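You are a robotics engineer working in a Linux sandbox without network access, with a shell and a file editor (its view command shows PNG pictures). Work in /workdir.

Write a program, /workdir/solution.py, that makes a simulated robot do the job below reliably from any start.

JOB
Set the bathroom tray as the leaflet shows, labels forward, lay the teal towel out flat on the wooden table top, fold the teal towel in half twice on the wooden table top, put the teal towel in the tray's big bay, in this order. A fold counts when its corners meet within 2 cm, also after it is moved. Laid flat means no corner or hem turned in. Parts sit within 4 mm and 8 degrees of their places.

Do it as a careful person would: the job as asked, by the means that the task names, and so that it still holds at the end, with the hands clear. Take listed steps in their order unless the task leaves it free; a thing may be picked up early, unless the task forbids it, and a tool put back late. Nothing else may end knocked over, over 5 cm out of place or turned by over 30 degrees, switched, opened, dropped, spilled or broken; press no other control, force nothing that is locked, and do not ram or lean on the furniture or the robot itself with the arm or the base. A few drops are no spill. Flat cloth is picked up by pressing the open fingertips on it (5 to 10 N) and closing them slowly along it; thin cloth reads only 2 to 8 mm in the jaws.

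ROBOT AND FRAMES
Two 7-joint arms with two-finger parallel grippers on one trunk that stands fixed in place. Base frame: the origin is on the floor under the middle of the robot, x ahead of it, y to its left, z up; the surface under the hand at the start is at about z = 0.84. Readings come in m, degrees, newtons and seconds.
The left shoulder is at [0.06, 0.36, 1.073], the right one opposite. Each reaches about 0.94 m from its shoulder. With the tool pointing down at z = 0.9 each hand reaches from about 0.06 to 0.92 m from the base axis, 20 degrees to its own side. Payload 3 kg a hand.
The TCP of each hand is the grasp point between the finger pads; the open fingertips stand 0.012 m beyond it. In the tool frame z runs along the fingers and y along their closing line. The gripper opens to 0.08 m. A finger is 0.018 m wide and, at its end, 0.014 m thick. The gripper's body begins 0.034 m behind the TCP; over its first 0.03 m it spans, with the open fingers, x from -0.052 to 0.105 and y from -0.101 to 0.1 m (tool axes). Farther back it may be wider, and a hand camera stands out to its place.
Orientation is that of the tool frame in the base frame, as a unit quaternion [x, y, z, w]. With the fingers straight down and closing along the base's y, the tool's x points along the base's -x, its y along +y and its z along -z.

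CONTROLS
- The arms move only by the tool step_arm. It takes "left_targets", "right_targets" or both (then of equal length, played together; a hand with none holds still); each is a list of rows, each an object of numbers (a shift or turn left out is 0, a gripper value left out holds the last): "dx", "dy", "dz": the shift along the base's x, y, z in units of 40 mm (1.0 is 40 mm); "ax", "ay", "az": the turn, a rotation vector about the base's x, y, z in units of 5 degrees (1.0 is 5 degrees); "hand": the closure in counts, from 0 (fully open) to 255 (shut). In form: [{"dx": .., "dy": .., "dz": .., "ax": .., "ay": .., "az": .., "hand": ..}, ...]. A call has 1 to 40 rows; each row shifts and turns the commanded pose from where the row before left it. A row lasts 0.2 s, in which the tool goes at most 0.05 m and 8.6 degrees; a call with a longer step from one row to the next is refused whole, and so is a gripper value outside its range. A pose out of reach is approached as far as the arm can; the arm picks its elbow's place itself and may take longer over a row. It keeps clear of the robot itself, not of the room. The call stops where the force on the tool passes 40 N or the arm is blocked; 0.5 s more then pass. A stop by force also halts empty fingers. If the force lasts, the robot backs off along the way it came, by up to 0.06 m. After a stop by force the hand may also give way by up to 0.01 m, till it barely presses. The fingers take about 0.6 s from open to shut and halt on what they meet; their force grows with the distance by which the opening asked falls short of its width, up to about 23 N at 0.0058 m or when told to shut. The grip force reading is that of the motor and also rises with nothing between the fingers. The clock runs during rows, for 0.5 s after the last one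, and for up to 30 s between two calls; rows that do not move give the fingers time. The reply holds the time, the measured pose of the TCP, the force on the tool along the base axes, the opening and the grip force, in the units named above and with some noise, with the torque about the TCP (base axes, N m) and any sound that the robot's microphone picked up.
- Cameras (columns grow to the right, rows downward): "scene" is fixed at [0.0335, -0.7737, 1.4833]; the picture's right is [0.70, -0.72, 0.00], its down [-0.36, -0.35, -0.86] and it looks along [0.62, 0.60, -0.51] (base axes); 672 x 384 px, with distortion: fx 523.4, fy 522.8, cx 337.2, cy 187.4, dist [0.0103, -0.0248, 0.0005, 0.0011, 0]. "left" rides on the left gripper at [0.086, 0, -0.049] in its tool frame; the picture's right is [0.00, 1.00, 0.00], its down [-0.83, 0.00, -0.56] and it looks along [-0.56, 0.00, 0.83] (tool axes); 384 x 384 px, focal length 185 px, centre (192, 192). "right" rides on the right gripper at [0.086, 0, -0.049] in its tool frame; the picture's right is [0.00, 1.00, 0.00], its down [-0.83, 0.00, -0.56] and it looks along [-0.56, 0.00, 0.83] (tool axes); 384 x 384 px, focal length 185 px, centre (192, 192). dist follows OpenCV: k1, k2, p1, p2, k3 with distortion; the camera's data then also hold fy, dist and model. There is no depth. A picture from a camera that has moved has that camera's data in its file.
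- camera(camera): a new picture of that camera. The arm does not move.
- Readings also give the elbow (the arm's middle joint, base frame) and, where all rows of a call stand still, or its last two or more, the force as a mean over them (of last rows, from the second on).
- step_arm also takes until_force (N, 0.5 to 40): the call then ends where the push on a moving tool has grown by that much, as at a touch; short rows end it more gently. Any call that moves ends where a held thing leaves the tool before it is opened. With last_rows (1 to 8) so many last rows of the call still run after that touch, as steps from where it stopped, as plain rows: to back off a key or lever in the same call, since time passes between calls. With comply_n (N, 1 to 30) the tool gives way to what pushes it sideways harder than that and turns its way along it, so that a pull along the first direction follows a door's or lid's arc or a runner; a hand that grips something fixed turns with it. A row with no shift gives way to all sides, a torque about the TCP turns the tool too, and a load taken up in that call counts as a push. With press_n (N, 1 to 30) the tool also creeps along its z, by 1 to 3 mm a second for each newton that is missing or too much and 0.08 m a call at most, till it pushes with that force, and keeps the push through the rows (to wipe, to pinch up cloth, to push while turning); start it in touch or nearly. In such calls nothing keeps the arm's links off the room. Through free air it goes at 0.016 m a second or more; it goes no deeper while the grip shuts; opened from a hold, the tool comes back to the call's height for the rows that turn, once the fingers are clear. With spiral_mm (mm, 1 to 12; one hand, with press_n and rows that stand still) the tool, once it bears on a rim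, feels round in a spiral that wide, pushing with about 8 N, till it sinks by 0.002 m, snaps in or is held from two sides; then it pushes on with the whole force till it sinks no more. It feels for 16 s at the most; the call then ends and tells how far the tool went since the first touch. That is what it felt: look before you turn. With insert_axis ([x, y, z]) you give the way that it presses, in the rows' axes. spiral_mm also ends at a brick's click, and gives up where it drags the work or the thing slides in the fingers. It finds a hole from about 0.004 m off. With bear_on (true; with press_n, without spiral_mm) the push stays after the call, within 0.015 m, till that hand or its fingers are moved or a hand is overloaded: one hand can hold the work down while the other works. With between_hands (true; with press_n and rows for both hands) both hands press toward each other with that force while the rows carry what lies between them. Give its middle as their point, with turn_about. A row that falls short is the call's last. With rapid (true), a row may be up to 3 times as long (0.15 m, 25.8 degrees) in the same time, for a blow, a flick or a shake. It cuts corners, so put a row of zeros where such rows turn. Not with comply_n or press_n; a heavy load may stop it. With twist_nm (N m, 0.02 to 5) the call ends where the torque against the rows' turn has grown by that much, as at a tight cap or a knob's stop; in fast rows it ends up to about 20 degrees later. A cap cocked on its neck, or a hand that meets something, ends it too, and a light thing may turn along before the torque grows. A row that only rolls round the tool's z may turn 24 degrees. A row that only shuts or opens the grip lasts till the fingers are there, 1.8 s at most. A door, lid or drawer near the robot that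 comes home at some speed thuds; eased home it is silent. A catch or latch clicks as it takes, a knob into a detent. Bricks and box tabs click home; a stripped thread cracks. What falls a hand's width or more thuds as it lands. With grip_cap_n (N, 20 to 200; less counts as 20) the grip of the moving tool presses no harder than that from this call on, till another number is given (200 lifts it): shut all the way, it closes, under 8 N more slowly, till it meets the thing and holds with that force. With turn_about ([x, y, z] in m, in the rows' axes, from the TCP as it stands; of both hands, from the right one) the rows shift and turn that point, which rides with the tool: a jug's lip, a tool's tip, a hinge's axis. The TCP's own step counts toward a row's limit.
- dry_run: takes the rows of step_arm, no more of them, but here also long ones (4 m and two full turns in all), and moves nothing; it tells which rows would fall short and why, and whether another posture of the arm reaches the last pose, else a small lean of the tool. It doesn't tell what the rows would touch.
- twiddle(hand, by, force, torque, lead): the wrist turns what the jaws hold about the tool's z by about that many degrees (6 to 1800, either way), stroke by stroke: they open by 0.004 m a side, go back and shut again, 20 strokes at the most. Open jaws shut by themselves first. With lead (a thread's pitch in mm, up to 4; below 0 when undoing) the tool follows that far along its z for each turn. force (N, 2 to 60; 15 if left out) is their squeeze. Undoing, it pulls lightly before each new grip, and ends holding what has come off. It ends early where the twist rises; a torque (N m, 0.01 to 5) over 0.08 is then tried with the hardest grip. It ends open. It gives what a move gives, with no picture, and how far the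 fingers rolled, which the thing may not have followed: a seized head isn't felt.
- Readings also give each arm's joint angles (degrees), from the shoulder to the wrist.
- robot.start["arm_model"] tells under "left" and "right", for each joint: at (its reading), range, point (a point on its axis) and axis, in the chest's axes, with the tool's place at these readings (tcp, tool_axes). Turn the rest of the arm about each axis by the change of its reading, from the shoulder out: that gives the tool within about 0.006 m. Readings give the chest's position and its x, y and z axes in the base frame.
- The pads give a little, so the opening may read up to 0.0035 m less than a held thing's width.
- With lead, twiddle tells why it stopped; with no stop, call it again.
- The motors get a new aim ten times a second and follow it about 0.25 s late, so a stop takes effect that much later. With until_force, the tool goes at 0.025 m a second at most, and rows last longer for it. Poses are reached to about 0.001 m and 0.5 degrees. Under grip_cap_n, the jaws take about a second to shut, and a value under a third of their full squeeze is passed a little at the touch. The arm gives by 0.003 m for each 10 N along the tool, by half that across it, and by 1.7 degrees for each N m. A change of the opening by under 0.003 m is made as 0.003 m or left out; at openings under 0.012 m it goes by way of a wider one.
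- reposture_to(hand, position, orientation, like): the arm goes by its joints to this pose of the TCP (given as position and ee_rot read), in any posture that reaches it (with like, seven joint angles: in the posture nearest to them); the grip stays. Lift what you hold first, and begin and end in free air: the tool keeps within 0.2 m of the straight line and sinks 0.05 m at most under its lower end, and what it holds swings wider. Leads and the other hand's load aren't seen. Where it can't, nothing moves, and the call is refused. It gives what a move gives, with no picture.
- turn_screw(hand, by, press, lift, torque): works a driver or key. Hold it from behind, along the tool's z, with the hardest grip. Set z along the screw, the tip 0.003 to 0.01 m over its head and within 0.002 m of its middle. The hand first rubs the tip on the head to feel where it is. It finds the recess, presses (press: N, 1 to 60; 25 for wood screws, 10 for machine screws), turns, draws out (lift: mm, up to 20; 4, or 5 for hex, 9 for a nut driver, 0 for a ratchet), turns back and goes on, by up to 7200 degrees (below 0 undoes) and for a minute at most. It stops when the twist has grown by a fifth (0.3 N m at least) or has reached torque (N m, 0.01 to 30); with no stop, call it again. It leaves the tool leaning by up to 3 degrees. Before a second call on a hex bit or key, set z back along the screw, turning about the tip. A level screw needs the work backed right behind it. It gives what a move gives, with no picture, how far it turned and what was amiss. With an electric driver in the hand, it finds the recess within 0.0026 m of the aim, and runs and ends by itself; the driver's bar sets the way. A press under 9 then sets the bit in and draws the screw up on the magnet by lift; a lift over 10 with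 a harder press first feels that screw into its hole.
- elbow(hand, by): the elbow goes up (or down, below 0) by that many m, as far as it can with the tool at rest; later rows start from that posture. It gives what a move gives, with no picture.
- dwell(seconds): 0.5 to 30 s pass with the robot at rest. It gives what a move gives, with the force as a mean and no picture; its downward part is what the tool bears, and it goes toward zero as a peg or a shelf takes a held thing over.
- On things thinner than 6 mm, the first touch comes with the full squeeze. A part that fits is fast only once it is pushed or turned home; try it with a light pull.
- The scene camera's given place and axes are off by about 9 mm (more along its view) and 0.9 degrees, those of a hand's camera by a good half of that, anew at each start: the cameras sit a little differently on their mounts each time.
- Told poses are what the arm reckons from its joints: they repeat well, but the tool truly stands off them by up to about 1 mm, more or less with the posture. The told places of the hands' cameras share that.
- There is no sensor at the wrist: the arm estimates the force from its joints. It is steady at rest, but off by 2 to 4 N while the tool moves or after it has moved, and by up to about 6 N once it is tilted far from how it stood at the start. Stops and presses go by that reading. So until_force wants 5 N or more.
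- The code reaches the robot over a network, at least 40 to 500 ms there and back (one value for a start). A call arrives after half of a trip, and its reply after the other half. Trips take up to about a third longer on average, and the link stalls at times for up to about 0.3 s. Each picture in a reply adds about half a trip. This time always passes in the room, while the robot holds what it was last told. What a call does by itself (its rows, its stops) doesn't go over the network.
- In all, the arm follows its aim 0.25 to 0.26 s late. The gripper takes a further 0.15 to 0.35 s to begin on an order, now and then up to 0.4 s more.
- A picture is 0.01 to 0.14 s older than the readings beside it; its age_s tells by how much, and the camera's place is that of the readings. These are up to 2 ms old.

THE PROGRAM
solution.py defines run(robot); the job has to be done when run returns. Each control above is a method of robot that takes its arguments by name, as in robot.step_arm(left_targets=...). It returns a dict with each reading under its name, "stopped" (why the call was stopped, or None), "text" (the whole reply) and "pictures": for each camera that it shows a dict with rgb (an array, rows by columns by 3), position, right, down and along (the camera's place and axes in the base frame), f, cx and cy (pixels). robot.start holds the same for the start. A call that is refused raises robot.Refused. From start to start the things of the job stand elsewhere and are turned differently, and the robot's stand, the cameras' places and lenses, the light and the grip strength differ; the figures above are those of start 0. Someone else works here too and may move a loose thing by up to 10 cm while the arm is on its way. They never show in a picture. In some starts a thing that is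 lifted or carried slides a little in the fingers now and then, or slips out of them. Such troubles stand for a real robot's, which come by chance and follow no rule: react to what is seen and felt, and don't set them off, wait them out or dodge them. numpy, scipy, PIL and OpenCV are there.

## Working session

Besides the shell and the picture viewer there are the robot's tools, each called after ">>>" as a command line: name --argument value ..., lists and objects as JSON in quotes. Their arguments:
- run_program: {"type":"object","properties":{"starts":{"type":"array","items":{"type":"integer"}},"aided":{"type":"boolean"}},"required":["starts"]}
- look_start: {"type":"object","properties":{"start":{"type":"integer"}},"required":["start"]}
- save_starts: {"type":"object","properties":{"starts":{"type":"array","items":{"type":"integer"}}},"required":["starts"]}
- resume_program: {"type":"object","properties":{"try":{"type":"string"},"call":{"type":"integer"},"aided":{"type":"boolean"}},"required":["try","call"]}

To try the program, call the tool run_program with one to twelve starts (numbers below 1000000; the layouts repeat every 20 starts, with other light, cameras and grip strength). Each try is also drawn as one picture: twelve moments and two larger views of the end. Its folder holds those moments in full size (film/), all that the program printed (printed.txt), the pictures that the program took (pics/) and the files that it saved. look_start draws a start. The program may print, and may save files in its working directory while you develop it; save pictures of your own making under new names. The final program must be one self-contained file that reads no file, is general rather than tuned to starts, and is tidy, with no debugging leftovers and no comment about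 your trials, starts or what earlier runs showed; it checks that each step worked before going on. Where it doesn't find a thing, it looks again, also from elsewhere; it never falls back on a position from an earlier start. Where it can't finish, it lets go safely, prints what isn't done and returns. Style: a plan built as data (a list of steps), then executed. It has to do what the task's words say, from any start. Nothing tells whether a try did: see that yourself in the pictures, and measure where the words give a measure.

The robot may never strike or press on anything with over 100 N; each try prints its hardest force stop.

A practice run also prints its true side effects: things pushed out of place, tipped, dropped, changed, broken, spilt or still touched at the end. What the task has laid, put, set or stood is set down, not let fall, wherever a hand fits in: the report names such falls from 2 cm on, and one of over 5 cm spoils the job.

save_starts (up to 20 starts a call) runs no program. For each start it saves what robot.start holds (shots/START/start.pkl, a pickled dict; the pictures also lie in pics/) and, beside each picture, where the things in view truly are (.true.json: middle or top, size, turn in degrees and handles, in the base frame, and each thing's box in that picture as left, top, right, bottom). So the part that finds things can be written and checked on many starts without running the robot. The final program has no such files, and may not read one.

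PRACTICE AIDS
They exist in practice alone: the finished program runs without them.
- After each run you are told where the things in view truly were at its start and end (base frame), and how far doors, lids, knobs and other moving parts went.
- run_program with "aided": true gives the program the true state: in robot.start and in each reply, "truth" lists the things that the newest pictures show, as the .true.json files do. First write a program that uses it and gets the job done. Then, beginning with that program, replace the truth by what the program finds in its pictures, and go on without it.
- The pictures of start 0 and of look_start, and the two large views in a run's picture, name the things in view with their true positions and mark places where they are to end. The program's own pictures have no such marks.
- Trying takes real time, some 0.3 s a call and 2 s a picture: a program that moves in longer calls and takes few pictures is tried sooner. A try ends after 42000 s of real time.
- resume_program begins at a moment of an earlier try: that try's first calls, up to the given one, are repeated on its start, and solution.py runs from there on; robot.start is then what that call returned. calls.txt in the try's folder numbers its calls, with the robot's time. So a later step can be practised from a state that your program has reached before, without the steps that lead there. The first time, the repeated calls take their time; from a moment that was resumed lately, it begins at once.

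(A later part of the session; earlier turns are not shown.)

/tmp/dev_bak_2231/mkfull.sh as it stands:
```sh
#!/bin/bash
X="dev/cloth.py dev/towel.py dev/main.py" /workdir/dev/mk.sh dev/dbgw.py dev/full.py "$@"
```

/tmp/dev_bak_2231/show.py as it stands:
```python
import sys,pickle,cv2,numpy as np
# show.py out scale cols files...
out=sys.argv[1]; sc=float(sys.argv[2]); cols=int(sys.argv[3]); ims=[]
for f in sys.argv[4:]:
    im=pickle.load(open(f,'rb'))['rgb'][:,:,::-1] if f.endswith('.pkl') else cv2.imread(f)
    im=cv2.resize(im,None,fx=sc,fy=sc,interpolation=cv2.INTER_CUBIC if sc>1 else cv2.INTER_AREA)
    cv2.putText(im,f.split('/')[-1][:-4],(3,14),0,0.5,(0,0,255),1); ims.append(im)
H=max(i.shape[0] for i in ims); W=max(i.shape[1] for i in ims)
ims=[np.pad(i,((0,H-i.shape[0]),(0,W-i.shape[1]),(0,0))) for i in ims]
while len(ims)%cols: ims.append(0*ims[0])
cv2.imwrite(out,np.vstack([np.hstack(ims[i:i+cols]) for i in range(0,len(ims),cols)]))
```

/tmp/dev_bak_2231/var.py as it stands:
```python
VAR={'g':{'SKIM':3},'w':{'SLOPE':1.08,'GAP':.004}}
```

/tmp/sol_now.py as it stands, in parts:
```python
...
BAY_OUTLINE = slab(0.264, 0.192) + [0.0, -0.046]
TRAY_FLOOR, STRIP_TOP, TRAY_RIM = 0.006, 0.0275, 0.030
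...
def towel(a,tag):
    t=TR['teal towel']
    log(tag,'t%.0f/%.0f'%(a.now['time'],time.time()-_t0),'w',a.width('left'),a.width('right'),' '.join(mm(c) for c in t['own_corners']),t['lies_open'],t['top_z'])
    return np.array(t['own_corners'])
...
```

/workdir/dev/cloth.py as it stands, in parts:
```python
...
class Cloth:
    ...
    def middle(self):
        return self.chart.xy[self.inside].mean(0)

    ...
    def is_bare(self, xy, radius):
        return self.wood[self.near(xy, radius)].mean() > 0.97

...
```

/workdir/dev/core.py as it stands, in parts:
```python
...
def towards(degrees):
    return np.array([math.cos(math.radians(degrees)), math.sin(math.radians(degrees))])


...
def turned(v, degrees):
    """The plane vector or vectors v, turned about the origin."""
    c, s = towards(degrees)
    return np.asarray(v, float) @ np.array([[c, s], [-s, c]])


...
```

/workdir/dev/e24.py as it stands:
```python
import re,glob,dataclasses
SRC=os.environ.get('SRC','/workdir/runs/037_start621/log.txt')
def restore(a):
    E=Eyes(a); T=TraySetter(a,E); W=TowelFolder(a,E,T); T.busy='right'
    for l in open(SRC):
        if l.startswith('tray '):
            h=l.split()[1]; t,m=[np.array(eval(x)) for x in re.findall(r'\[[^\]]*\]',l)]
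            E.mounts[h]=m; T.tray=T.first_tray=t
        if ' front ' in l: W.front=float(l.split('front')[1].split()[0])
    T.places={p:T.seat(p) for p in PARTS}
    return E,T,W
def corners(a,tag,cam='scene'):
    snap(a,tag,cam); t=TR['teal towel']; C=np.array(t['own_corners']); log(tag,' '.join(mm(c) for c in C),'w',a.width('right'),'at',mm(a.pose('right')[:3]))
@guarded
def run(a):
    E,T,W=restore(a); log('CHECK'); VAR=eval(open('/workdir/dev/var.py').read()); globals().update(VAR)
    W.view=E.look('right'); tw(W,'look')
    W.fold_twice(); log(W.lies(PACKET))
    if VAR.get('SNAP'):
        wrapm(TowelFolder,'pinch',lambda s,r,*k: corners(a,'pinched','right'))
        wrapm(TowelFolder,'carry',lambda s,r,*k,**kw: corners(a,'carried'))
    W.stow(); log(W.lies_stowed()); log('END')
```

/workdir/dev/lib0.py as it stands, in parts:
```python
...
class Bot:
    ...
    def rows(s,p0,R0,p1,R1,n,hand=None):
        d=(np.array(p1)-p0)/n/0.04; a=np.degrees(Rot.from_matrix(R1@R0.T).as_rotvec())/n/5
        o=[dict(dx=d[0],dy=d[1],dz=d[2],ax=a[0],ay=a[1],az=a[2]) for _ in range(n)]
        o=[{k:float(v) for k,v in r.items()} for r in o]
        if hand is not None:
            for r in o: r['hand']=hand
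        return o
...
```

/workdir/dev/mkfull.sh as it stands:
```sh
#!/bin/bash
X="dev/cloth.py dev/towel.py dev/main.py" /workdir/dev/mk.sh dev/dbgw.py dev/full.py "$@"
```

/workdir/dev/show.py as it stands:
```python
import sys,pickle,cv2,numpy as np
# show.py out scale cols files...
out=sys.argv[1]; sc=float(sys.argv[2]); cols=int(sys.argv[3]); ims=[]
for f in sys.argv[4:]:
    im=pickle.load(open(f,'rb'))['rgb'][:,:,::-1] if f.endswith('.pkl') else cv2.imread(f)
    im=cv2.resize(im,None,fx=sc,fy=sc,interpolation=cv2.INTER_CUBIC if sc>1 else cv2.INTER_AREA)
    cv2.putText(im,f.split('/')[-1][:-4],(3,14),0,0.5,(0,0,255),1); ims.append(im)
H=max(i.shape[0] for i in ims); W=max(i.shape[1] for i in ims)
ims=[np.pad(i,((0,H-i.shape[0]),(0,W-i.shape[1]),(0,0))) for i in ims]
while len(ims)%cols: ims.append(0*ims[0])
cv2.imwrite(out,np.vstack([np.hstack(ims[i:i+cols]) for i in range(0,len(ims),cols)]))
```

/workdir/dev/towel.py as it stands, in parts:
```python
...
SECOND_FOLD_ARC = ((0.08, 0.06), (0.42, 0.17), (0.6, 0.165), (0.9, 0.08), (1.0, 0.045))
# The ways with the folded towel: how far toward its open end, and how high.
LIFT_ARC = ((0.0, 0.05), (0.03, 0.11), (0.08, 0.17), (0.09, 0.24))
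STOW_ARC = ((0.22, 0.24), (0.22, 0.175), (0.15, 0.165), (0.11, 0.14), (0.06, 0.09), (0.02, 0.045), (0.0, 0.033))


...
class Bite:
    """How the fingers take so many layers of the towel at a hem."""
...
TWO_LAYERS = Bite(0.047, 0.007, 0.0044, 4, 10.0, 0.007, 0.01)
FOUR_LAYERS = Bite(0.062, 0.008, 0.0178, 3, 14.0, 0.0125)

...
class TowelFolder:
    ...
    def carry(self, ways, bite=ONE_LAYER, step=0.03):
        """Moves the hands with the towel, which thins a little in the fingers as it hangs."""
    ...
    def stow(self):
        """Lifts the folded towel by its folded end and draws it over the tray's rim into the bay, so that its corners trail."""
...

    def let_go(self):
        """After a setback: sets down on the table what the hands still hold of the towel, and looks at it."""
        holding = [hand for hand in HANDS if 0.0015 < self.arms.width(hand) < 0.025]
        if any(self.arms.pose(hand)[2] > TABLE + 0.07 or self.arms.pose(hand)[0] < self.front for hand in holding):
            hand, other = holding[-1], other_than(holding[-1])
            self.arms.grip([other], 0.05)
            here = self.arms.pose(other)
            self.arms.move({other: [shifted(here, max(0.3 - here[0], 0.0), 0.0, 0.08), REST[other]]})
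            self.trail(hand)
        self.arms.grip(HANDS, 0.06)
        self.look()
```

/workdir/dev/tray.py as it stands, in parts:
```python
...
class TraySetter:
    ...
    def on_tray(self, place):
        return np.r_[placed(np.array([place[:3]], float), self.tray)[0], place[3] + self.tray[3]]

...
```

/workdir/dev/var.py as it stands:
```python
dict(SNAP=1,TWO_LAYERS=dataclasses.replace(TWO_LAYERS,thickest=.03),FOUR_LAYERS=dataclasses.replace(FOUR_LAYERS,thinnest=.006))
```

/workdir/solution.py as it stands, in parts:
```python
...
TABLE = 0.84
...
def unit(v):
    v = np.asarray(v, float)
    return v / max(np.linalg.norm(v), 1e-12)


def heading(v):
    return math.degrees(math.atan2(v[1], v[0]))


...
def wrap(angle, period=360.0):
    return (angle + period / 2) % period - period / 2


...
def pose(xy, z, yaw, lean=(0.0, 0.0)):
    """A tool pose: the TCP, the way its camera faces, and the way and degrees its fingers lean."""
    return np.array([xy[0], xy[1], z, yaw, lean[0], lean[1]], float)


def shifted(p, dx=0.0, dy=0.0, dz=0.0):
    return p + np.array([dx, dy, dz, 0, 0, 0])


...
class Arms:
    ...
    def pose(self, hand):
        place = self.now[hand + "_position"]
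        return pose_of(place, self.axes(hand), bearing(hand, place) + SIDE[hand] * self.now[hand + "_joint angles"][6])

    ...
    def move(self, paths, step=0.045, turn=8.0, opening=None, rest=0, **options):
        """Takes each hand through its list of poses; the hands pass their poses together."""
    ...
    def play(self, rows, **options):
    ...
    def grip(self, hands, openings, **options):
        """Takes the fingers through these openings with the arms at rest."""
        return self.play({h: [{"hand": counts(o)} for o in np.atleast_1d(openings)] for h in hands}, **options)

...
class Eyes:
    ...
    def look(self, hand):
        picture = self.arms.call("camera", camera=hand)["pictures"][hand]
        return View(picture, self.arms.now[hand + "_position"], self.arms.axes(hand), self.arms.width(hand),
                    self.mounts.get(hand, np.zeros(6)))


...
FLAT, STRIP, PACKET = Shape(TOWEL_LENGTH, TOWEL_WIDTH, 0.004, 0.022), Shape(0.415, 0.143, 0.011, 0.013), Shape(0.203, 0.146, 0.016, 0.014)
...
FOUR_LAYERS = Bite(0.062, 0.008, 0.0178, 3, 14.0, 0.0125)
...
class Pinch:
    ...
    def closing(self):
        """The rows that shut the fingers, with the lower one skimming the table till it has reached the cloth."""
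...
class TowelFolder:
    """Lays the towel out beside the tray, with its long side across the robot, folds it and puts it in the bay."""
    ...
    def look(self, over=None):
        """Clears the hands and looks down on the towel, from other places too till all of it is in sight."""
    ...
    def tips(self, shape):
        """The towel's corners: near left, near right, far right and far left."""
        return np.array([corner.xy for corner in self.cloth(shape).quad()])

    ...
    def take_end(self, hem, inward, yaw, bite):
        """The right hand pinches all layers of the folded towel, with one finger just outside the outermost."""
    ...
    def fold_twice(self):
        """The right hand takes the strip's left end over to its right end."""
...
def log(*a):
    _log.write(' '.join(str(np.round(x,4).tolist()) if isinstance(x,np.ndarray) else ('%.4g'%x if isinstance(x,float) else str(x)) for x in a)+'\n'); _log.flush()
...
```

View /workdir/v/a.png

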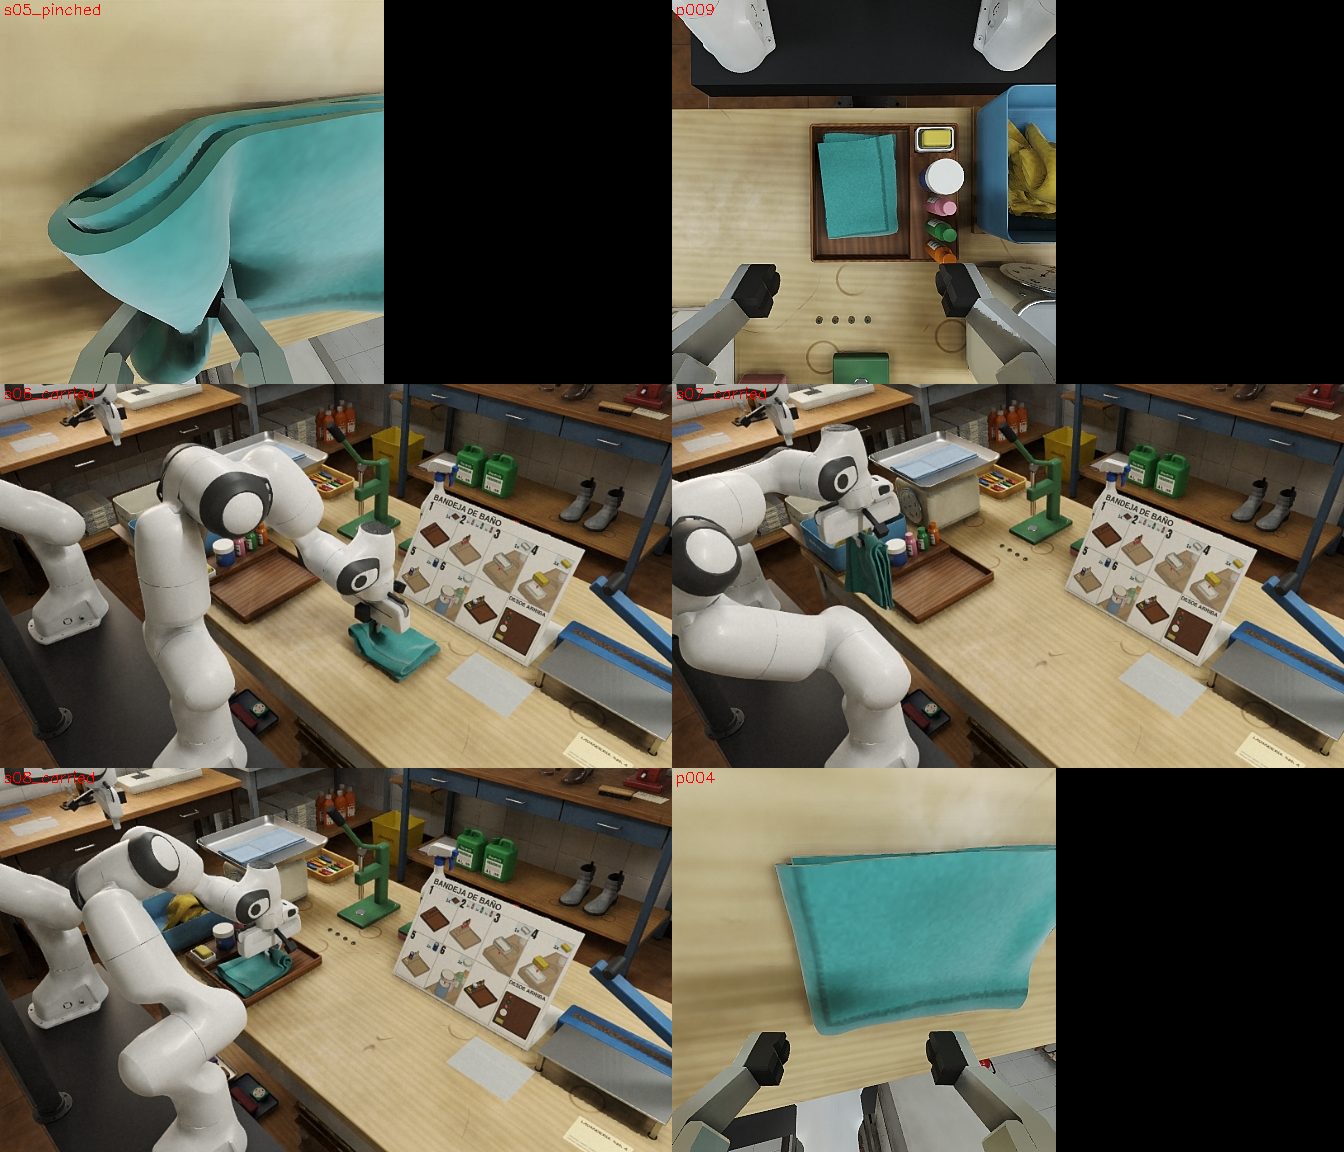

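```bash
cd /workdir; cat dev/st.py; python3 dev/st.py 3; for s in 621 628; do grep -A9 -E "^STOW" runs/037_start$s/log.txt | cut -c1-200; done; grep -n -A16 "def stow" runs/037_start621/solution.py; grep -n "FOUR_LAYERS =\|STOW_ARC =" runs/037_start621/solution.py
```

```text
import re,glob,sys,numpy as np
for f in sorted(sum([glob.glob('/workdir/runs/0%s*/log.txt'%a) for a in sys.argv[1:]],[])):
    st=None; last=None; ws=[]; hem=""
    for l in open(f):
        if l.strip().isupper() and l[0]!=' ' and len(l.split())==1: st=l.strip(); ws=[]; hem=''
        elif l.startswith('  held'): ws.append(l.split()[1])
        elif ' hem ' in l: hem=l.split()[-1]
        elif ' look t' in l:
            C=[[int(x) for x in m.split()] for m in re.findall(r'\(([-\d ]+)\)',l)]
            if len(C)!=4: continue
            C=np.array([c+[843]*(3-len(c)) for c in C],float)
            if st in('FOLD_TWICE','STOW') and last is not None and ws:
                if st=='FOLD_TWICE':
                    L=np.argsort(-last[:,1]); a,b=sorted(L[:2],key=lambda k:last[k,2]); c,d=sorted(L[2:],key=lambda k:last[k,2]); O=[c,d,b,a]; pre='%3d %3d'%tuple((last[b]-last[a])[[1,0]]*[-1,1])
                def rel(C):
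                    u=np.array([0,-1.]) if st=='FOLD_TWICE' or C is last else np.array([1.,0]); v=np.array([-u[1],u[0]]); D=C[O]-C[O[0]]
                    return 'u %3d %3d %3d v %3d %3d %3d z %2d'%(*(D[1:,:2]@u),*(D[1:,:2]@v),D[:,2].max())+' max %2d'%max(np.linalg.norm((p-q)[:2]) for p in C for q in C)
                print(f.split('/')[-2][1:].replace('_start',':'),st[:4],ws[0],ws[-1],hem,'|',pre if st=='FOLD_TWICE' else '','|',rel(C))
            last=C; st=None
31:22 FOLD 0.0074 0.0072  |  15   8 | u  13   6  -4 v  -2 -11 -18 z 16 max 23
32:100 FOLD 0.0083 0.0077 -0 |  10   4 | u   5  10  -2 v  -1 -10 -11 z 20 max 14
32:100 STOW 0.0147 0.0125 -5 |  | u  -5   8  -1 v  -1 -15 -17 z 17 max 19
32:116 FOLD 0.0088 0.007 -2 |  13   1 | u   9  13   0 v  -5 -12 -10 z 23 max 17
32:35 FOLD 0.0083 0.0073 -7 |  15  12 | u   8   6   2 v  -3  -9 -17 z 15 max 17
37:621 FOLD 0.0086 0.0076 -2 |   9   1 | u   4   3 -10 v   2   9  11 z 18 max 16
37:621 STOW 0.0142 0.0125 -7 |  | u -13 -15 -39 v   9  12  15 z 38 max 41
37:628 FOLD 0.0077 0.0069 -3 |  10   3 | u   9   6  -6 v  -1  13  11 z 22 max 19
37:628 STOW 0.0167 0.0134 -6 |  | u   7   2  -3 v  -4   6   3 z 19 max 12
37:636 FOLD 0.0122 0.0118 -1 |  13   1 | u   8   1 -30 v   5  10  18 z 14 max 40
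STOW
  p76 hem (536 -588) shift -7
  pinch [535, -565, 864, 2, 0, 12]
  held 0.0142 pinch t542
  held 0.0132 carry t543
  held 0.0125 carry t549
  held 0.0125 carry t552
 p77 look t558 (573 33 854) (586 24 849) (547 39 887) (571 36 859) 0.27
    quad (374 53) (367 -104) (573 -115) (573 38) sides (156 206 153 199) bow 12 area 323 True front 0.272 side -0.139
>> done: put the towel in the bay
STOW
  p70 hem (572 -534) shift -6
  pinch [570, -509, 864, 5, -1, 12]
  held 0.0167 pinch t604
  held 0.0144 carry t606
  held 0.0134 carry t612
  held 0.0134 carry t615
 p71 look t624 (546 91 859) (541 88 868) (544 85 849) (551 81 852) 0.26
    quad (363 103) (346 -50) (550 -61) (550 93) sides (153 204 154 187) bow 7 area 315 True front 0.273 side -0.090
   RAISE ['_run_code:88', '<module>:74', 'run:2106', 'run:1980', 'execute:1964']
1895:    def stow(self):
1896-        """Lifts the folded towel by its open end and lays it into the bay, fold first."""
1897-        near_left, near_right, far_right, far_left = tips = self.tips(PACKET)
1898-        inward, across = unit(near_left + far_left - near_right - far_right), unit(near_right - far_right)
1899-        length, middle, cloth = (near_left + far_left - near_right - far_right) @ inward / 2, tips.mean(0), self.cloth(PACKET)
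1900-        hems = [far_right + distance * across for distance in (0.042, 0.05, 0.06, 0.07)]
1901-        hem = next((xy for xy in hems if cloth.is_bare(xy - 0.022 * inward, 0.012)), hems[-1])
1902-        hem = self.take_end(hem, inward, heading(inward) - 90.0, FOUR_LAYERS)
1903-        start, bay = self.arms.pose("right"), self.setter.on_tray((*BAY_OUTLINE.mean(0), TRAY_FLOOR, 180.0))
1904-        turn = wrap(bay[3] - heading(inward))
1905-        first, last = (pose(bay[:2] + turned(hem + distance * inward - middle, turn), bay[2] + 0.26, start[3] + turn) for distance in (length, 0.05))
1906-        self.carry({"right": [shifted(start, *(0.01 * inward), 0.035)]}, FOUR_LAYERS)
1907-        lift = [pose(start[:2] + distance * inward, TABLE + z, start[3]) for distance, z in ((0.02, 0.08), (0.10, 0.18), (0.13, 0.26))]
1908-        self.carry({"right": [*lift, first]}, FOUR_LAYERS)
1909-        self.carry({"right": arc("right", first, last, STOW_ARC, bay[2])}, FOUR_LAYERS, step=0.02)
1910-        self.arms.grip(["right"], 0.07)
1911-        self.look(bay[:2])
1547:STOW_ARC = ((0.0, 0.205), (0.2, 0.165), (0.5, 0.13), (0.8, 0.085), (1.0, 0.035))
1563:FOUR_LAYERS = Bite(0.07, 0.004, 0.0178, 3, 18.0, 0.0128)
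```

```bash
cd /workdir; python3 dev/show.py v/a.png 1.6 3 runs/037_start621/p075.pkl runs/037_start621/p076.pkl runs/037_start621/p077.pkl runs/037_start628/p069.pkl runs/037_start628/p070.pkl runs/037_start628/p071.pkl; python3 dev/tv.py 0.15 2 37:621:77 37:628:71 2>&1 | tail -1; cp v/a.png v/b.png; python3 dev/show.py v/a.png 1.2 3 runs/037_start621/p075.pkl runs/037_start621/p076.pkl runs/037_start621/p077.pkl runs/037_start628/p069.pkl runs/037_start628/p070.pkl runs/037_start628/p071.pkl
```

```text
(no output)
```

View /workdir/v/a.png

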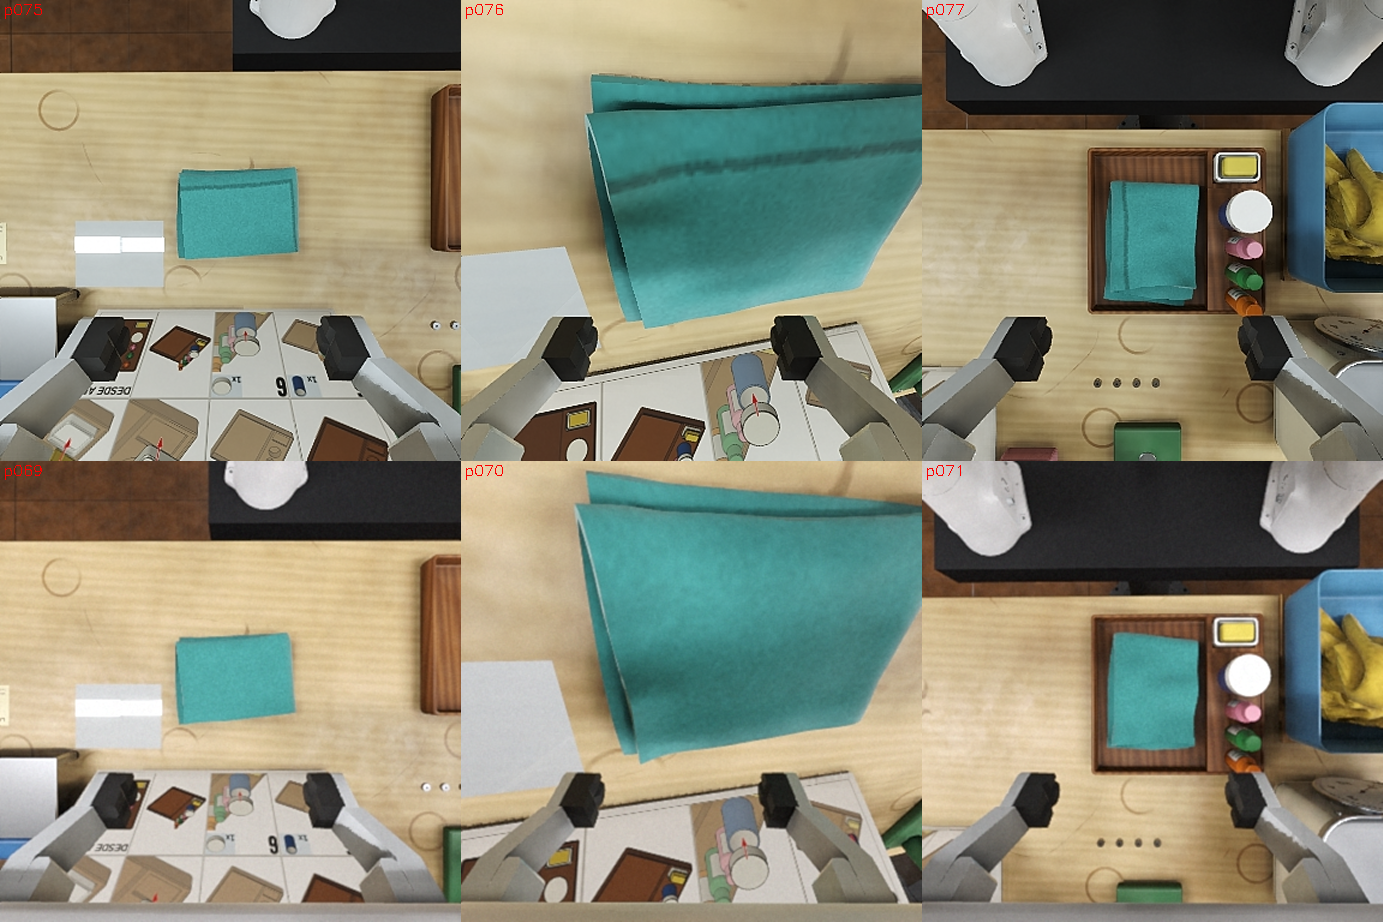

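```bash
cd /workdir
echo "dict(SNAP=1,TWO_LAYERS=dataclasses.replace(TWO_LAYERS,thickest=.03),FOUR_LAYERS=Bite(.055,.008,.016,1,10.,.006))" > dev/var.py; dev/mkfull.sh dev/e24.py
```

```text
2136 solution.py
```

>>> resume_program --try "037_start621" --call 287 --aided true

```text
start 621: the program ran to its end; ended at 560 s after 25 calls; force stops 0; side effects: none; picture: runs/042_start621/film.png
truly, at the start (base frame, m): shampoo refill middle [0.514, -0.16, 0.888], turned 31.0 degrees; shower gel refill middle [0.523, 0.019, 0.894], turned 11.0 degrees; body lotion refill middle [0.541, -0.073, 0.894], turned 133.0 degrees; tooth mug middle [0.456, 0.024, 0.887], turned 69.0 degrees; china soap dish middle [0.455, -0.082, 0.856], turned -10.0 degrees; lemon soap middle [0.367, -0.005, 0.856], turned -102.0 degrees; mug cover middle [0.365, -0.09, 0.854], turned -90.0 degrees; teal towel middle [0.461, -0.387, 0.86], its own corners [[0.541, -0.298, 0.843], [0.467, -0.372, 0.843], [0.289, -0.352, 0.843], [0.469, -0.549, 0.843]], 35% lying open; wooden table top top [0.695, -0.4, 0.84], turned -90.0 degrees; tray's big bay top [0.455, -0.036, 0.846], turned -90.0 degrees; wooden bathroom tray middle [0.455, 0.01, 0.855], turned -90.0 degrees; stud press lever middle [0.806, -0.04, 1.162], turned to -0.0 degrees (shut 0.0, open 38.0); press stud middle [0.73, -0.025, 0.842], turned 90.0 degrees; press stud middle [0.73, -0.06, 0.842], turned 90.0 degrees; press stud middle [0.73, -0.095, 0.842], turned 90.0 degrees; press stud middle [0.73, -0.13, 0.842], turned 90.0 degrees
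truly, at the end (base frame, m): shampoo refill middle [0.565, 0.107, 0.894], turned -93.0 degrees; shower gel refill middle [0.524, 0.108, 0.894], turned -91.0 degrees; body lotion refill middle [0.48, 0.108, 0.894], turned -89.0 degrees; tooth mug middle [0.427, 0.108, 0.887], turned 53.0 degrees; china soap dish middle [0.351, 0.108, 0.872], turned 90.0 degrees; lemon soap middle [0.351, 0.109, 0.883], turned -90.0 degrees; mug cover middle [0.428, 0.107, 0.923], turned -93.0 degrees; teal towel middle [0.435, -0.04, 0.859], its own corners [[0.339, -0.117, 0.851], [0.329, -0.099, 0.849], [0.364, -0.129, 0.868], [0.34, -0.114, 0.858]], 27% lying open; wooden table top top [0.695, -0.4, 0.84], turned -90.0 degrees; tray's big bay top [0.455, -0.036, 0.846], turned -90.0 degrees; small cream tub middle [0.422, 0.501, 0.902], turned -90.0 degrees; stud press lever middle [0.806, -0.04, 1.162], turned to -0.0 degrees (shut 0.0, open 38.0); wooden bathroom tray middle [0.455, 0.01, 0.855], turned -90.0 degrees; yellow t-shirt middle [0.418, 0.307, 0.89], its own corners (two of the hem, then the upper outer ends) [[0.41, 0.387, 0.858], [0.421, 0.315, 0.857], [0.32, 0.258, 0.857], [0.494, 0.362, 0.857]], the middle of its top edge [0.394, 0.219, 0.864], 20% lying open; small blue tub middle [0.409, 0.311, 0.894], turned -90.0 degrees; press stud middle [0.73, -0.025, 0.842], turned 90.0 degrees
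truly, parts that move: stud press lever turns from 0 (shut) to 38 (open) degrees: -0 at the start, -0 to -0 on the way, -0 at the end; stud press ram slides from 0 (shut) to 46 (open) mm: -0 at the start, -0 to -0 on the way, -0 at the end
```

```bash
cd /workdir; tail -n +5 runs/042_start621/log.txt | cut -c1-200; python3 dev/show.py v/a.png 1 2 runs/042_start621/s05_pinched.png runs/042_start621/p009.pkl
```

```text
  pinch [544, -189, 858, 1, 0, -4]
  held 0.0122 pinch t523
  held 0.0116 carry t528
 p3 look t532 (599 -589 849) (591 -582 843) (599 -579 864) (597 -590 854) 0.27
    quad (447 -384) (448 -585) (597 -591) (592 -383) sides (201 150 208 146) bow 5 area 297 True front 0.272 side -0.139
True
STOW
  p4 hem (519 -383) shift -4
  pinch [520, -400, 864, 181, 0, -12]
  held 0.0129 pinch t541
pinched (603 -591 849) (594 -585 843) (603 -577 864) (601 -591 854) w 0.0129 at (522 -431 864)
  held 0.0119 carry t543
carried (603 -589 849) (595 -583 843) (603 -575 865) (602 -589 854) w 0.0119 at (521 -433 886)
  held 0.0109 carry t549
carried (286 -105 892) (301 -85 877) (264 -122 937) (277 -104 904) w 0.0109 at (279 -34 1086)
  held 0.0109 carry t555
carried (340 -117 852) (330 -99 849) (365 -129 868) (341 -114 858) w 0.0109 at (500 -36 881)
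 p9 look t560 (339 -117 851) (329 -99 849) (364 -129 868) (340 -114 858) 0.27
    quad (322 31) (339 -118) (545 -99) (531 38) sides (150 206 138 210) bow 20 area 318 True front 0.272 side -0.139
False
END
```

```bash
cd /workdir
cat > dev/e26.py <<'E'
exec(open('/workdir/dev/e24.py').read().split('@guarded')[0])
@guarded
def run(a):
    E,T,W=restore(a); log('CHECK'); VAR=eval(open('/workdir/dev/var.py').read()); globals().update(VAR)
    W.view=E.look('right'); W.fold_twice()
    nl,nr,fr,fl=W.tips(PACKET); inward,across=unit(nl+fl-nr-fr),unit(nr-fr)
    def pinch(s,P):
        p=P['right']
        a.move({'right':[shifted(p.pose,dz=.025),p.pose]},step=.025); rows=[{},*p.closing(),{},{}]
        for k0,k1 in ((0,2),(2,4),(4,6),(6,7),(7,11)):
            a.play({'right':rows[k0:k1]},press_n=p.bite.press); corners(a,'c%d'%k1,'right'); log('  F',a.now['right_ft_force'])
    TowelFolder.pinch=pinch
    W.take_end(fr+VAR.get('INSET',.042)*across,inward,wrap(heading(inward)-90)+180,FOUR_LAYERS)
    s=a.pose('right'); P=lambda d,z: pose(s[:2]+d*inward,TABLE+z,s[3])
    a.move({'right':[P(.01,.06)]},step=.03); corners(a,'up','right')
    a.move({'right':[P(.02,.08),P(.1,.18),P(.13,.26)]},step=.03); corners(a,'hang','right')
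    a.move({'right':[P(.15*(1-t),z) for t,z in ((0.0, 0.205), (0.2, 0.165), (0.5, 0.13), (0.8, 0.085), (1.0, 0.035))]},step=.02); corners(a,'laid','right')
    a.grip(['right'],.07); corners(a,'open','right')
    a.move({'right':shifted(a.pose('right'),dz=.05)}); corners(a,'clear','right')
E
echo "dict(TWO_LAYERS=dataclasses.replace(TWO_LAYERS,thickest=.03),FOUR_LAYERS=Bite(.07,.004,.0178,3,18.,.006))" > dev/var.py; dev/mkfull.sh dev/e26.py
```

```text
2133 solution.py
```

>>> resume_program --try "037_start621" --call 287 --aided true

```text
start 621: the program ran to its end; ended at 559 s after 33 calls; force stops 0; side effects: none; picture: runs/043_start621/film.png
truly, at the start (base frame, m): shampoo refill middle [0.514, -0.16, 0.888], turned 31.0 degrees; shower gel refill middle [0.523, 0.019, 0.894], turned 11.0 degrees; body lotion refill middle [0.541, -0.073, 0.894], turned 133.0 degrees; tooth mug middle [0.456, 0.024, 0.887], turned 69.0 degrees; china soap dish middle [0.455, -0.082, 0.856], turned -10.0 degrees; lemon soap middle [0.367, -0.005, 0.856], turned -102.0 degrees; mug cover middle [0.365, -0.09, 0.854], turned -90.0 degrees; teal towel middle [0.461, -0.387, 0.86], its own corners [[0.541, -0.298, 0.843], [0.467, -0.372, 0.843], [0.289, -0.352, 0.843], [0.469, -0.549, 0.843]], 35% lying open; wooden table top top [0.695, -0.4, 0.84], turned -90.0 degrees; tray's big bay top [0.455, -0.036, 0.846], turned -90.0 degrees; wooden bathroom tray middle [0.455, 0.01, 0.855], turned -90.0 degrees; stud press lever middle [0.806, -0.04, 1.162], turned to -0.0 degrees (shut 0.0, open 38.0); press stud middle [0.73, -0.025, 0.842], turned 90.0 degrees; press stud middle [0.73, -0.06, 0.842], turned 90.0 degrees; press stud middle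 [0.73, -0.095, 0.842], turned 90.0 degrees; press stud middle [0.73, -0.13, 0.842], turned 90.0 degrees
truly, at the end (base frame, m): shampoo refill middle [0.565, 0.107, 0.894], turned -93.0 degrees; shower gel refill middle [0.524, 0.108, 0.894], turned -91.0 degrees; body lotion refill middle [0.48, 0.108, 0.894], turned -89.0 degrees; tooth mug middle [0.427, 0.108, 0.887], turned 53.0 degrees; china soap dish middle [0.351, 0.108, 0.872], turned 90.0 degrees; lemon soap middle [0.351, 0.109, 0.883], turned -90.0 degrees; mug cover middle [0.428, 0.107, 0.923], turned -93.0 degrees; teal towel middle [0.534, -0.488, 0.852], its own corners [[0.587, -0.609, 0.849], [0.583, -0.603, 0.843], [0.596, -0.575, 0.861], [0.591, -0.591, 0.855]], 27% lying open; film sleeve middle [0.6, -0.7, 0.84], its own corners [[0.66, -0.78, 0.84], [0.66, -0.62, 0.84], [0.54, -0.62, 0.84], [0.54, -0.78, 0.84]], 100% lying open; bathroom tray leaflet middle [0.795, -0.525, 0.973], turned -90.0 degrees; small cream tub middle [0.422, 0.501, 0.902], turned -90.0 degrees; yellow t-shirt middle [0.418, 0.307, 0.89], its own corners (two of the hem, then the upper outer ends) [[0.41, 0.387, 0.858], [0.421, 0.315, 0.857], [0.32, 0.258, 0.857], [0.494, 0.362, 0.857]], the middle of its top edge [0.394, 0.219, 0.864], 20% lying open; small blue tub middle [0.409, 0.311, 0.894], turned -90.0 degrees; long beige tray middle [0.43, -0.577, 0.575], turned -90.0 degrees; measuring beaker middle [0.93, -0.38, 0.885], turned -90.0 degrees; sponge middle [0.88, -0.25, 0.856]
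truly, parts that move: stud press lever turns from 0 (shut) to 38 (open) degrees: -0 at the start, -0 to -0 on the way, -0 at the end; stud press ram slides from 0 (shut) to 46 (open) mm: -0 at the start, -0 to -0 on the way, -0 at the end
```

```bash
cd /workdir; tail -n +5 runs/043_start621/log.txt | cut -c1-200; python3 dev/show.py v/a.png 0.9 4 runs/043_start621/s*.png
```

```text
  held 0.0122 pinch t523
  held 0.0116 carry t528
 p3 look t532 (599 -589 849) (591 -582 843) (599 -579 864) (597 -590 854) 0.27
    quad (447 -384) (448 -585) (597 -591) (592 -383) sides (201 150 208 146) bow 5 area 297 True front 0.272 side -0.139
  p4 hem (555 -589) shift -4
c2 (598 -590 848) (590 -583 843) (599 -580 864) (597 -591 854) w 0.0653 at (554 -559 861)
  F [2.0, -4.8, 7.5]
c4 (595 -580 856) (589 -573 843) (597 -566 889) (594 -579 865) w 0.0462 at (555 -550 859)
  F [-2.5, -6.5, 15.7]
c6 (594 -561 860) (587 -557 845) (597 -545 896) (593 -561 869) w 0.0281 at (555 -538 860)
  F [-0.2, 0.6, 12.8]
c7 (595 -555 861) (587 -551 847) (597 -539 898) (593 -555 870) w 0.0211 at (556 -535 861)
  F [0.4, -3.7, 14.7]
c11 (596 -538 866) (590 -537 853) (595 -525 905) (594 -542 874) w 0.0139 at (556 -527 864)
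  F [2.7, -3.6, 20.4]
up (593 -525 894) (587 -526 881) (594 -506 930) (591 -527 902) w 0.0129 at (554 -514 892)
hang (595 -407 1102) (588 -408 1090) (595 -388 1139) (593 -409 1111) w 0.0129 at (555 -398 1100)
laid (596 -536 878) (589 -538 866) (594 -515 915) (594 -538 887) w 0.0129 at (556 -525 877)
open (597 -565 881) (591 -561 871) (595 -546 910) (595 -563 888) w 0.0696 at (556 -527 875)
clear (587 -609 849) (583 -603 843) (596 -575 861) (591 -591 855) w 0.0696 at (556 -526 926)
```

View /workdir/v/a.png

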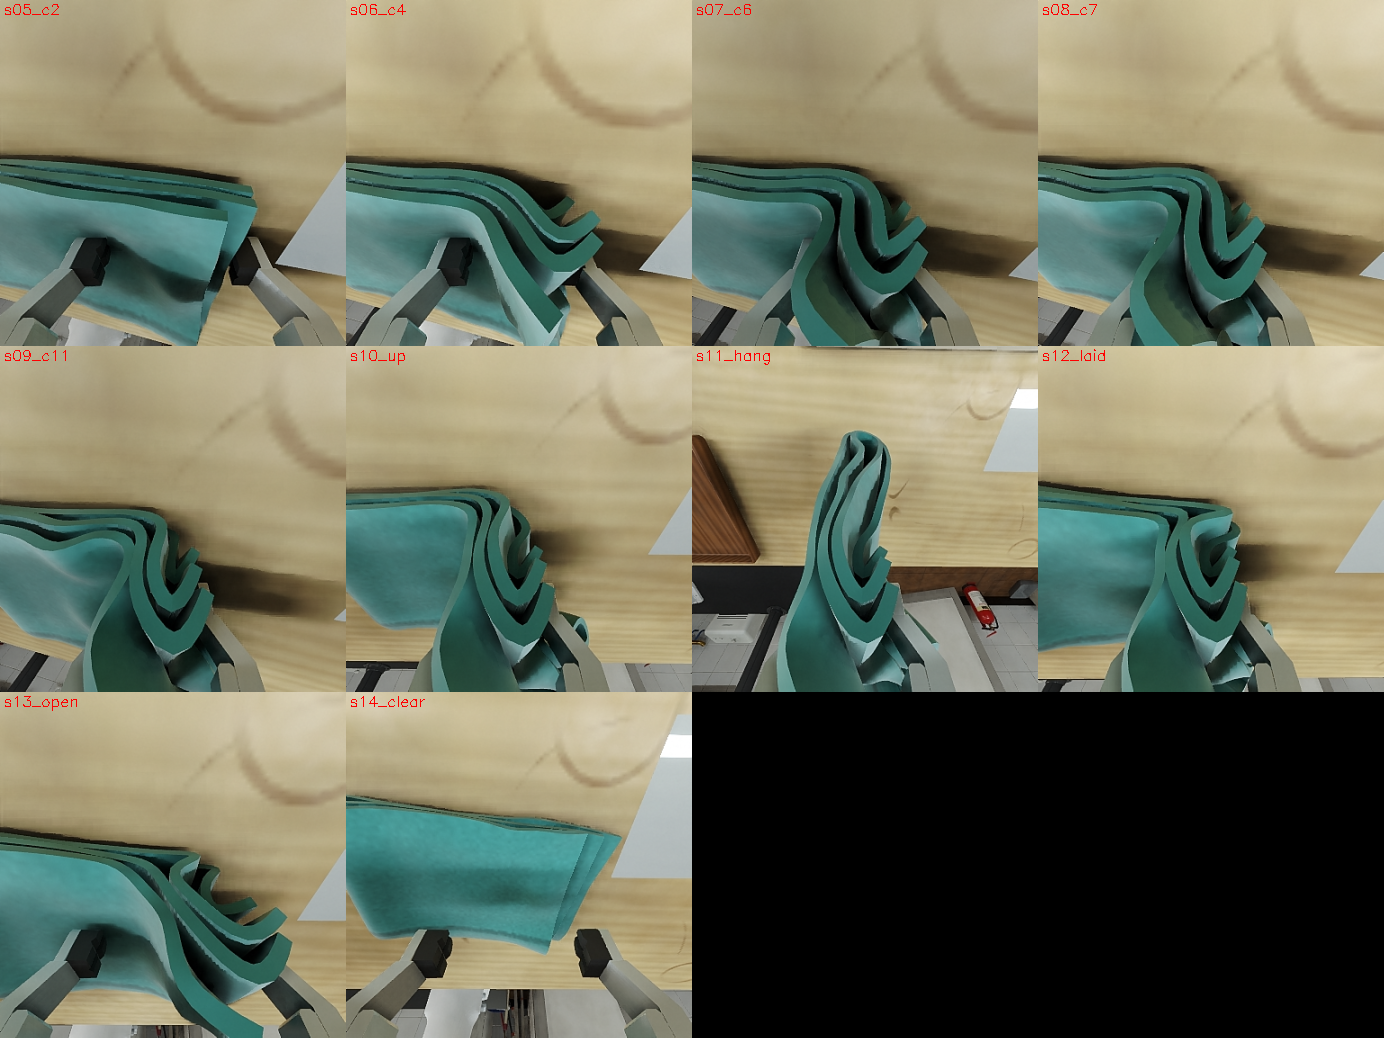

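```bash
cd /workdir
python3 - <<'E'
import re
s=open('dev/towel.py').read()
a=s.index('    def stow(self):'); b=s.index('    def let_go(self):')
s=s[:a]+'''    def stow(self):
        """Lifts the folded towel by its open end and draws it over the tray's rim into the bay, which pulls all its layers taut."""
        near_left, near_right, far_right, far_left = tips = self.tips(PACKET)
        inward, across = unit(near_left + far_left - near_right - far_right), unit(near_right - far_right)
        hems, cloth = [far_right + distance * across for distance in (0.052, 0.06, 0.07)], self.cloth(PACKET)
        hem = next((xy for xy in hems if cloth.is_bare(xy - 0.022 * inward, 0.012)), hems[-1])
        hem = self.take_end(hem, inward, heading(inward) - 90.0, FOUR_LAYERS)
        start, bay = self.arms.pose("right"), self.setter.on_tray((*BAY_OUTLINE.mean(0), TRAY_FLOOR, 180.0))
        turn = wrap(bay[3] - heading(inward))
        end = bay[:2] + turned(hem + (FOUR_LAYERS.depth - STOW_LEAD) * inward - tips.mean(0), turn)
        lift = [pose(start[:2] + back * inward, TABLE + z, start[3]) for back, z in LIFT_ARC]
        lay = [pose(end + back * towards(bay[3]), bay[2] + z, start[3] + turn) for back, z in STOW_ARC]
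        self.carry({"right": lift[:1]}, FOUR_LAYERS)
        self.carry({"right": lift[1:] + lay[:1]}, FOUR_LAYERS)
        self.carry({"right": lay[1:]}, FOUR_LAYERS, step=0.015)
        self.arms.grip(["right"], 0.07)
        self.look(bay[:2])

'''+s[b:]
s=s.replace('''# The ways with the folded towel: how far toward its open end, and how high.
LIFT_ARC = ((0.0, 0.05), (0.03, 0.11), (0.08, 0.17), (0.09, 0.24))
STOW_ARC = ((0.22, 0.24), (0.22, 0.175), (0.15, 0.165), (0.11, 0.14), (0.06, 0.09), (0.02, 0.045), (0.0, 0.033))
''','''# The ways with the folded towel: how far toward its fold, and how high. It is drawn a little past the bay's middle.
LIFT_ARC = ((0.01, 0.06), (0.03, 0.1), (0.1, 0.18), (0.13, 0.26))
STOW_ARC = ((0.22, 0.25), (0.22, 0.18), (0.15, 0.16), (0.1, 0.11), (0.06, 0.055), (0.04, 0.034), (0.0, 0.032))
STOW_LEAD = 0.012
''')
s=s.replace("FOUR_LAYERS = Bite(0.062, 0.008, 0.0178, 3, 14.0, 0.0125)","FOUR_LAYERS = Bite(0.07, 0.004, 0.0178, 3, 18.0, 0.0128)")
open('dev/towel.py','w').write(s)
E
echo "dict(SNAP=1,TWO_LAYERS=dataclasses.replace(TWO_LAYERS,thickest=.03))" > dev/var.py; sed -i "s/corners(a,'carried'))/corners(a,'carried','right'))/" dev/e24.py; dev/mkfull.sh dev/e24.py; grep -n "BAY_OUTLINE =\|TRAY_OUTLINE =\|TRAY_FLOOR\b.*=" dev/*.py | head
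```

```text
2140 solution.py
dev/find.py:3:TRAY_OUTLINE = slab(0.28, 0.30, 0.008)
dev/find.py:4:BAY_OUTLINE = slab(0.264, 0.192) + [0.0, -0.046]
dev/find.py:5:TRAY_FLOOR, STRIP_TOP, TRAY_RIM = 0.006, 0.0275, 0.030
```

>>> resume_program --try "037_start621" --call 287 --aided true

```text
start 621: the program ran to its end; ended at 561 s after 25 calls; force stops 0; side effects: none; picture: runs/044_start621/film.png
truly, at the start (base frame, m): shampoo refill middle [0.514, -0.16, 0.888], turned 31.0 degrees; shower gel refill middle [0.523, 0.019, 0.894], turned 11.0 degrees; body lotion refill middle [0.541, -0.073, 0.894], turned 133.0 degrees; tooth mug middle [0.456, 0.024, 0.887], turned 69.0 degrees; china soap dish middle [0.455, -0.082, 0.856], turned -10.0 degrees; lemon soap middle [0.367, -0.005, 0.856], turned -102.0 degrees; mug cover middle [0.365, -0.09, 0.854], turned -90.0 degrees; teal towel middle [0.461, -0.387, 0.86], its own corners [[0.541, -0.298, 0.843], [0.467, -0.372, 0.843], [0.289, -0.352, 0.843], [0.469, -0.549, 0.843]], 35% lying open; wooden table top top [0.695, -0.4, 0.84], turned -90.0 degrees; tray's big bay top [0.455, -0.036, 0.846], turned -90.0 degrees; wooden bathroom tray middle [0.455, 0.01, 0.855], turned -90.0 degrees; stud press lever middle [0.806, -0.04, 1.162], turned to -0.0 degrees (shut 0.0, open 38.0); press stud middle [0.73, -0.025, 0.842], turned 90.0 degrees; press stud middle [0.73, -0.06, 0.842], turned 90.0 degrees; press stud middle [0.73, -0.095, 0.842], turned 90.0 degrees; press stud middle [0.73, -0.13, 0.842], turned 90.0 degrees
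truly, at the end (base frame, m): shampoo refill middle [0.565, 0.107, 0.894], turned -93.0 degrees; shower gel refill middle [0.524, 0.108, 0.894], turned -91.0 degrees; body lotion refill middle [0.48, 0.108, 0.894], turned -89.0 degrees; tooth mug middle [0.427, 0.108, 0.887], turned 53.0 degrees; china soap dish middle [0.351, 0.108, 0.872], turned 90.0 degrees; lemon soap middle [0.351, 0.109, 0.883], turned -90.0 degrees; mug cover middle [0.428, 0.107, 0.923], turned -93.0 degrees; teal towel middle [0.453, -0.025, 0.858], its own corners [[0.561, 0.038, 0.853], [0.549, 0.034, 0.849], [0.551, 0.036, 0.868], [0.562, 0.035, 0.858]], 26% lying open; wooden table top top [0.695, -0.4, 0.84], turned -90.0 degrees; tray's big bay top [0.455, -0.036, 0.846], turned -90.0 degrees; small cream tub middle [0.422, 0.501, 0.902], turned -90.0 degrees; stud press lever middle [0.806, -0.04, 1.162], turned to -0.0 degrees (shut 0.0, open 38.0); wooden bathroom tray middle [0.455, 0.01, 0.855], turned -90.0 degrees; yellow t-shirt middle [0.418, 0.307, 0.89], its own corners (two of the hem, then the upper outer ends) [[0.41, 0.387, 0.858], [0.421, 0.315, 0.857], [0.32, 0.258, 0.857], [0.494, 0.362, 0.857]], the middle of its top edge [0.394, 0.219, 0.864], 20% lying open; small blue tub middle [0.409, 0.311, 0.894], turned -90.0 degrees; press stud middle [0.73, -0.025, 0.842], turned 90.0 degrees
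truly, parts that move: stud press lever turns from 0 (shut) to 38 (open) degrees: -0 at the start, -0 to -0 on the way, -0 at the end; stud press ram slides from 0 (shut) to 46 (open) mm: -0 at the start, -0 to -0 on the way, -0 at the end
```

```bash
cd /workdir; tail -n +5 runs/044_start621/log.txt | cut -c1-200; python3 dev/show.py v/a.png 0.9 3 runs/044_start621/s*.png runs/044_start621/p009.pkl
```

```text
  pinch [544, -189, 858, 1, 0, -4]
  held 0.0122 pinch t523
  held 0.0116 carry t527
 p3 look t532 (599 -588 849) (591 -582 843) (599 -579 863) (597 -590 854) 0.27
    quad (447 -383) (447 -584) (598 -591) (592 -381) sides (201 151 209 145) bow 5 area 298 True front 0.272 side -0.139
True
STOW
  p4 hem (538 -588) shift -4
  pinch [538, -562, 864, 1, 0, 12]
  held 0.0135 pinch t538
pinched (589 -549 866) (585 -543 854) (590 -512 910) (588 -552 877) w 0.0135 at (539 -526 863)
  held 0.0125 carry t540
carried (588 -533 896) (584 -530 884) (589 -490 933) (587 -534 905) w 0.0125 at (537 -514 891)
  held 0.0122 carry t546
carried (304 36 1099) (305 28 1089) (272 35 1136) (303 32 1105) w 0.0122 at (283 -20 1096)
  held 0.0122 carry t552
carried (525 35 883) (526 27 873) (485 30 922) (523 31 890) w 0.0122 at (502 -20 879)
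 p9 look t561 (561 38 853) (549 34 849) (551 36 868) (562 35 858) 0.26
    quad (352 57) (342 -99) (545 -111) (565 36) sides (156 203 148 214) bow 4 area 315 True front 0.272 side -0.139
True
END
```

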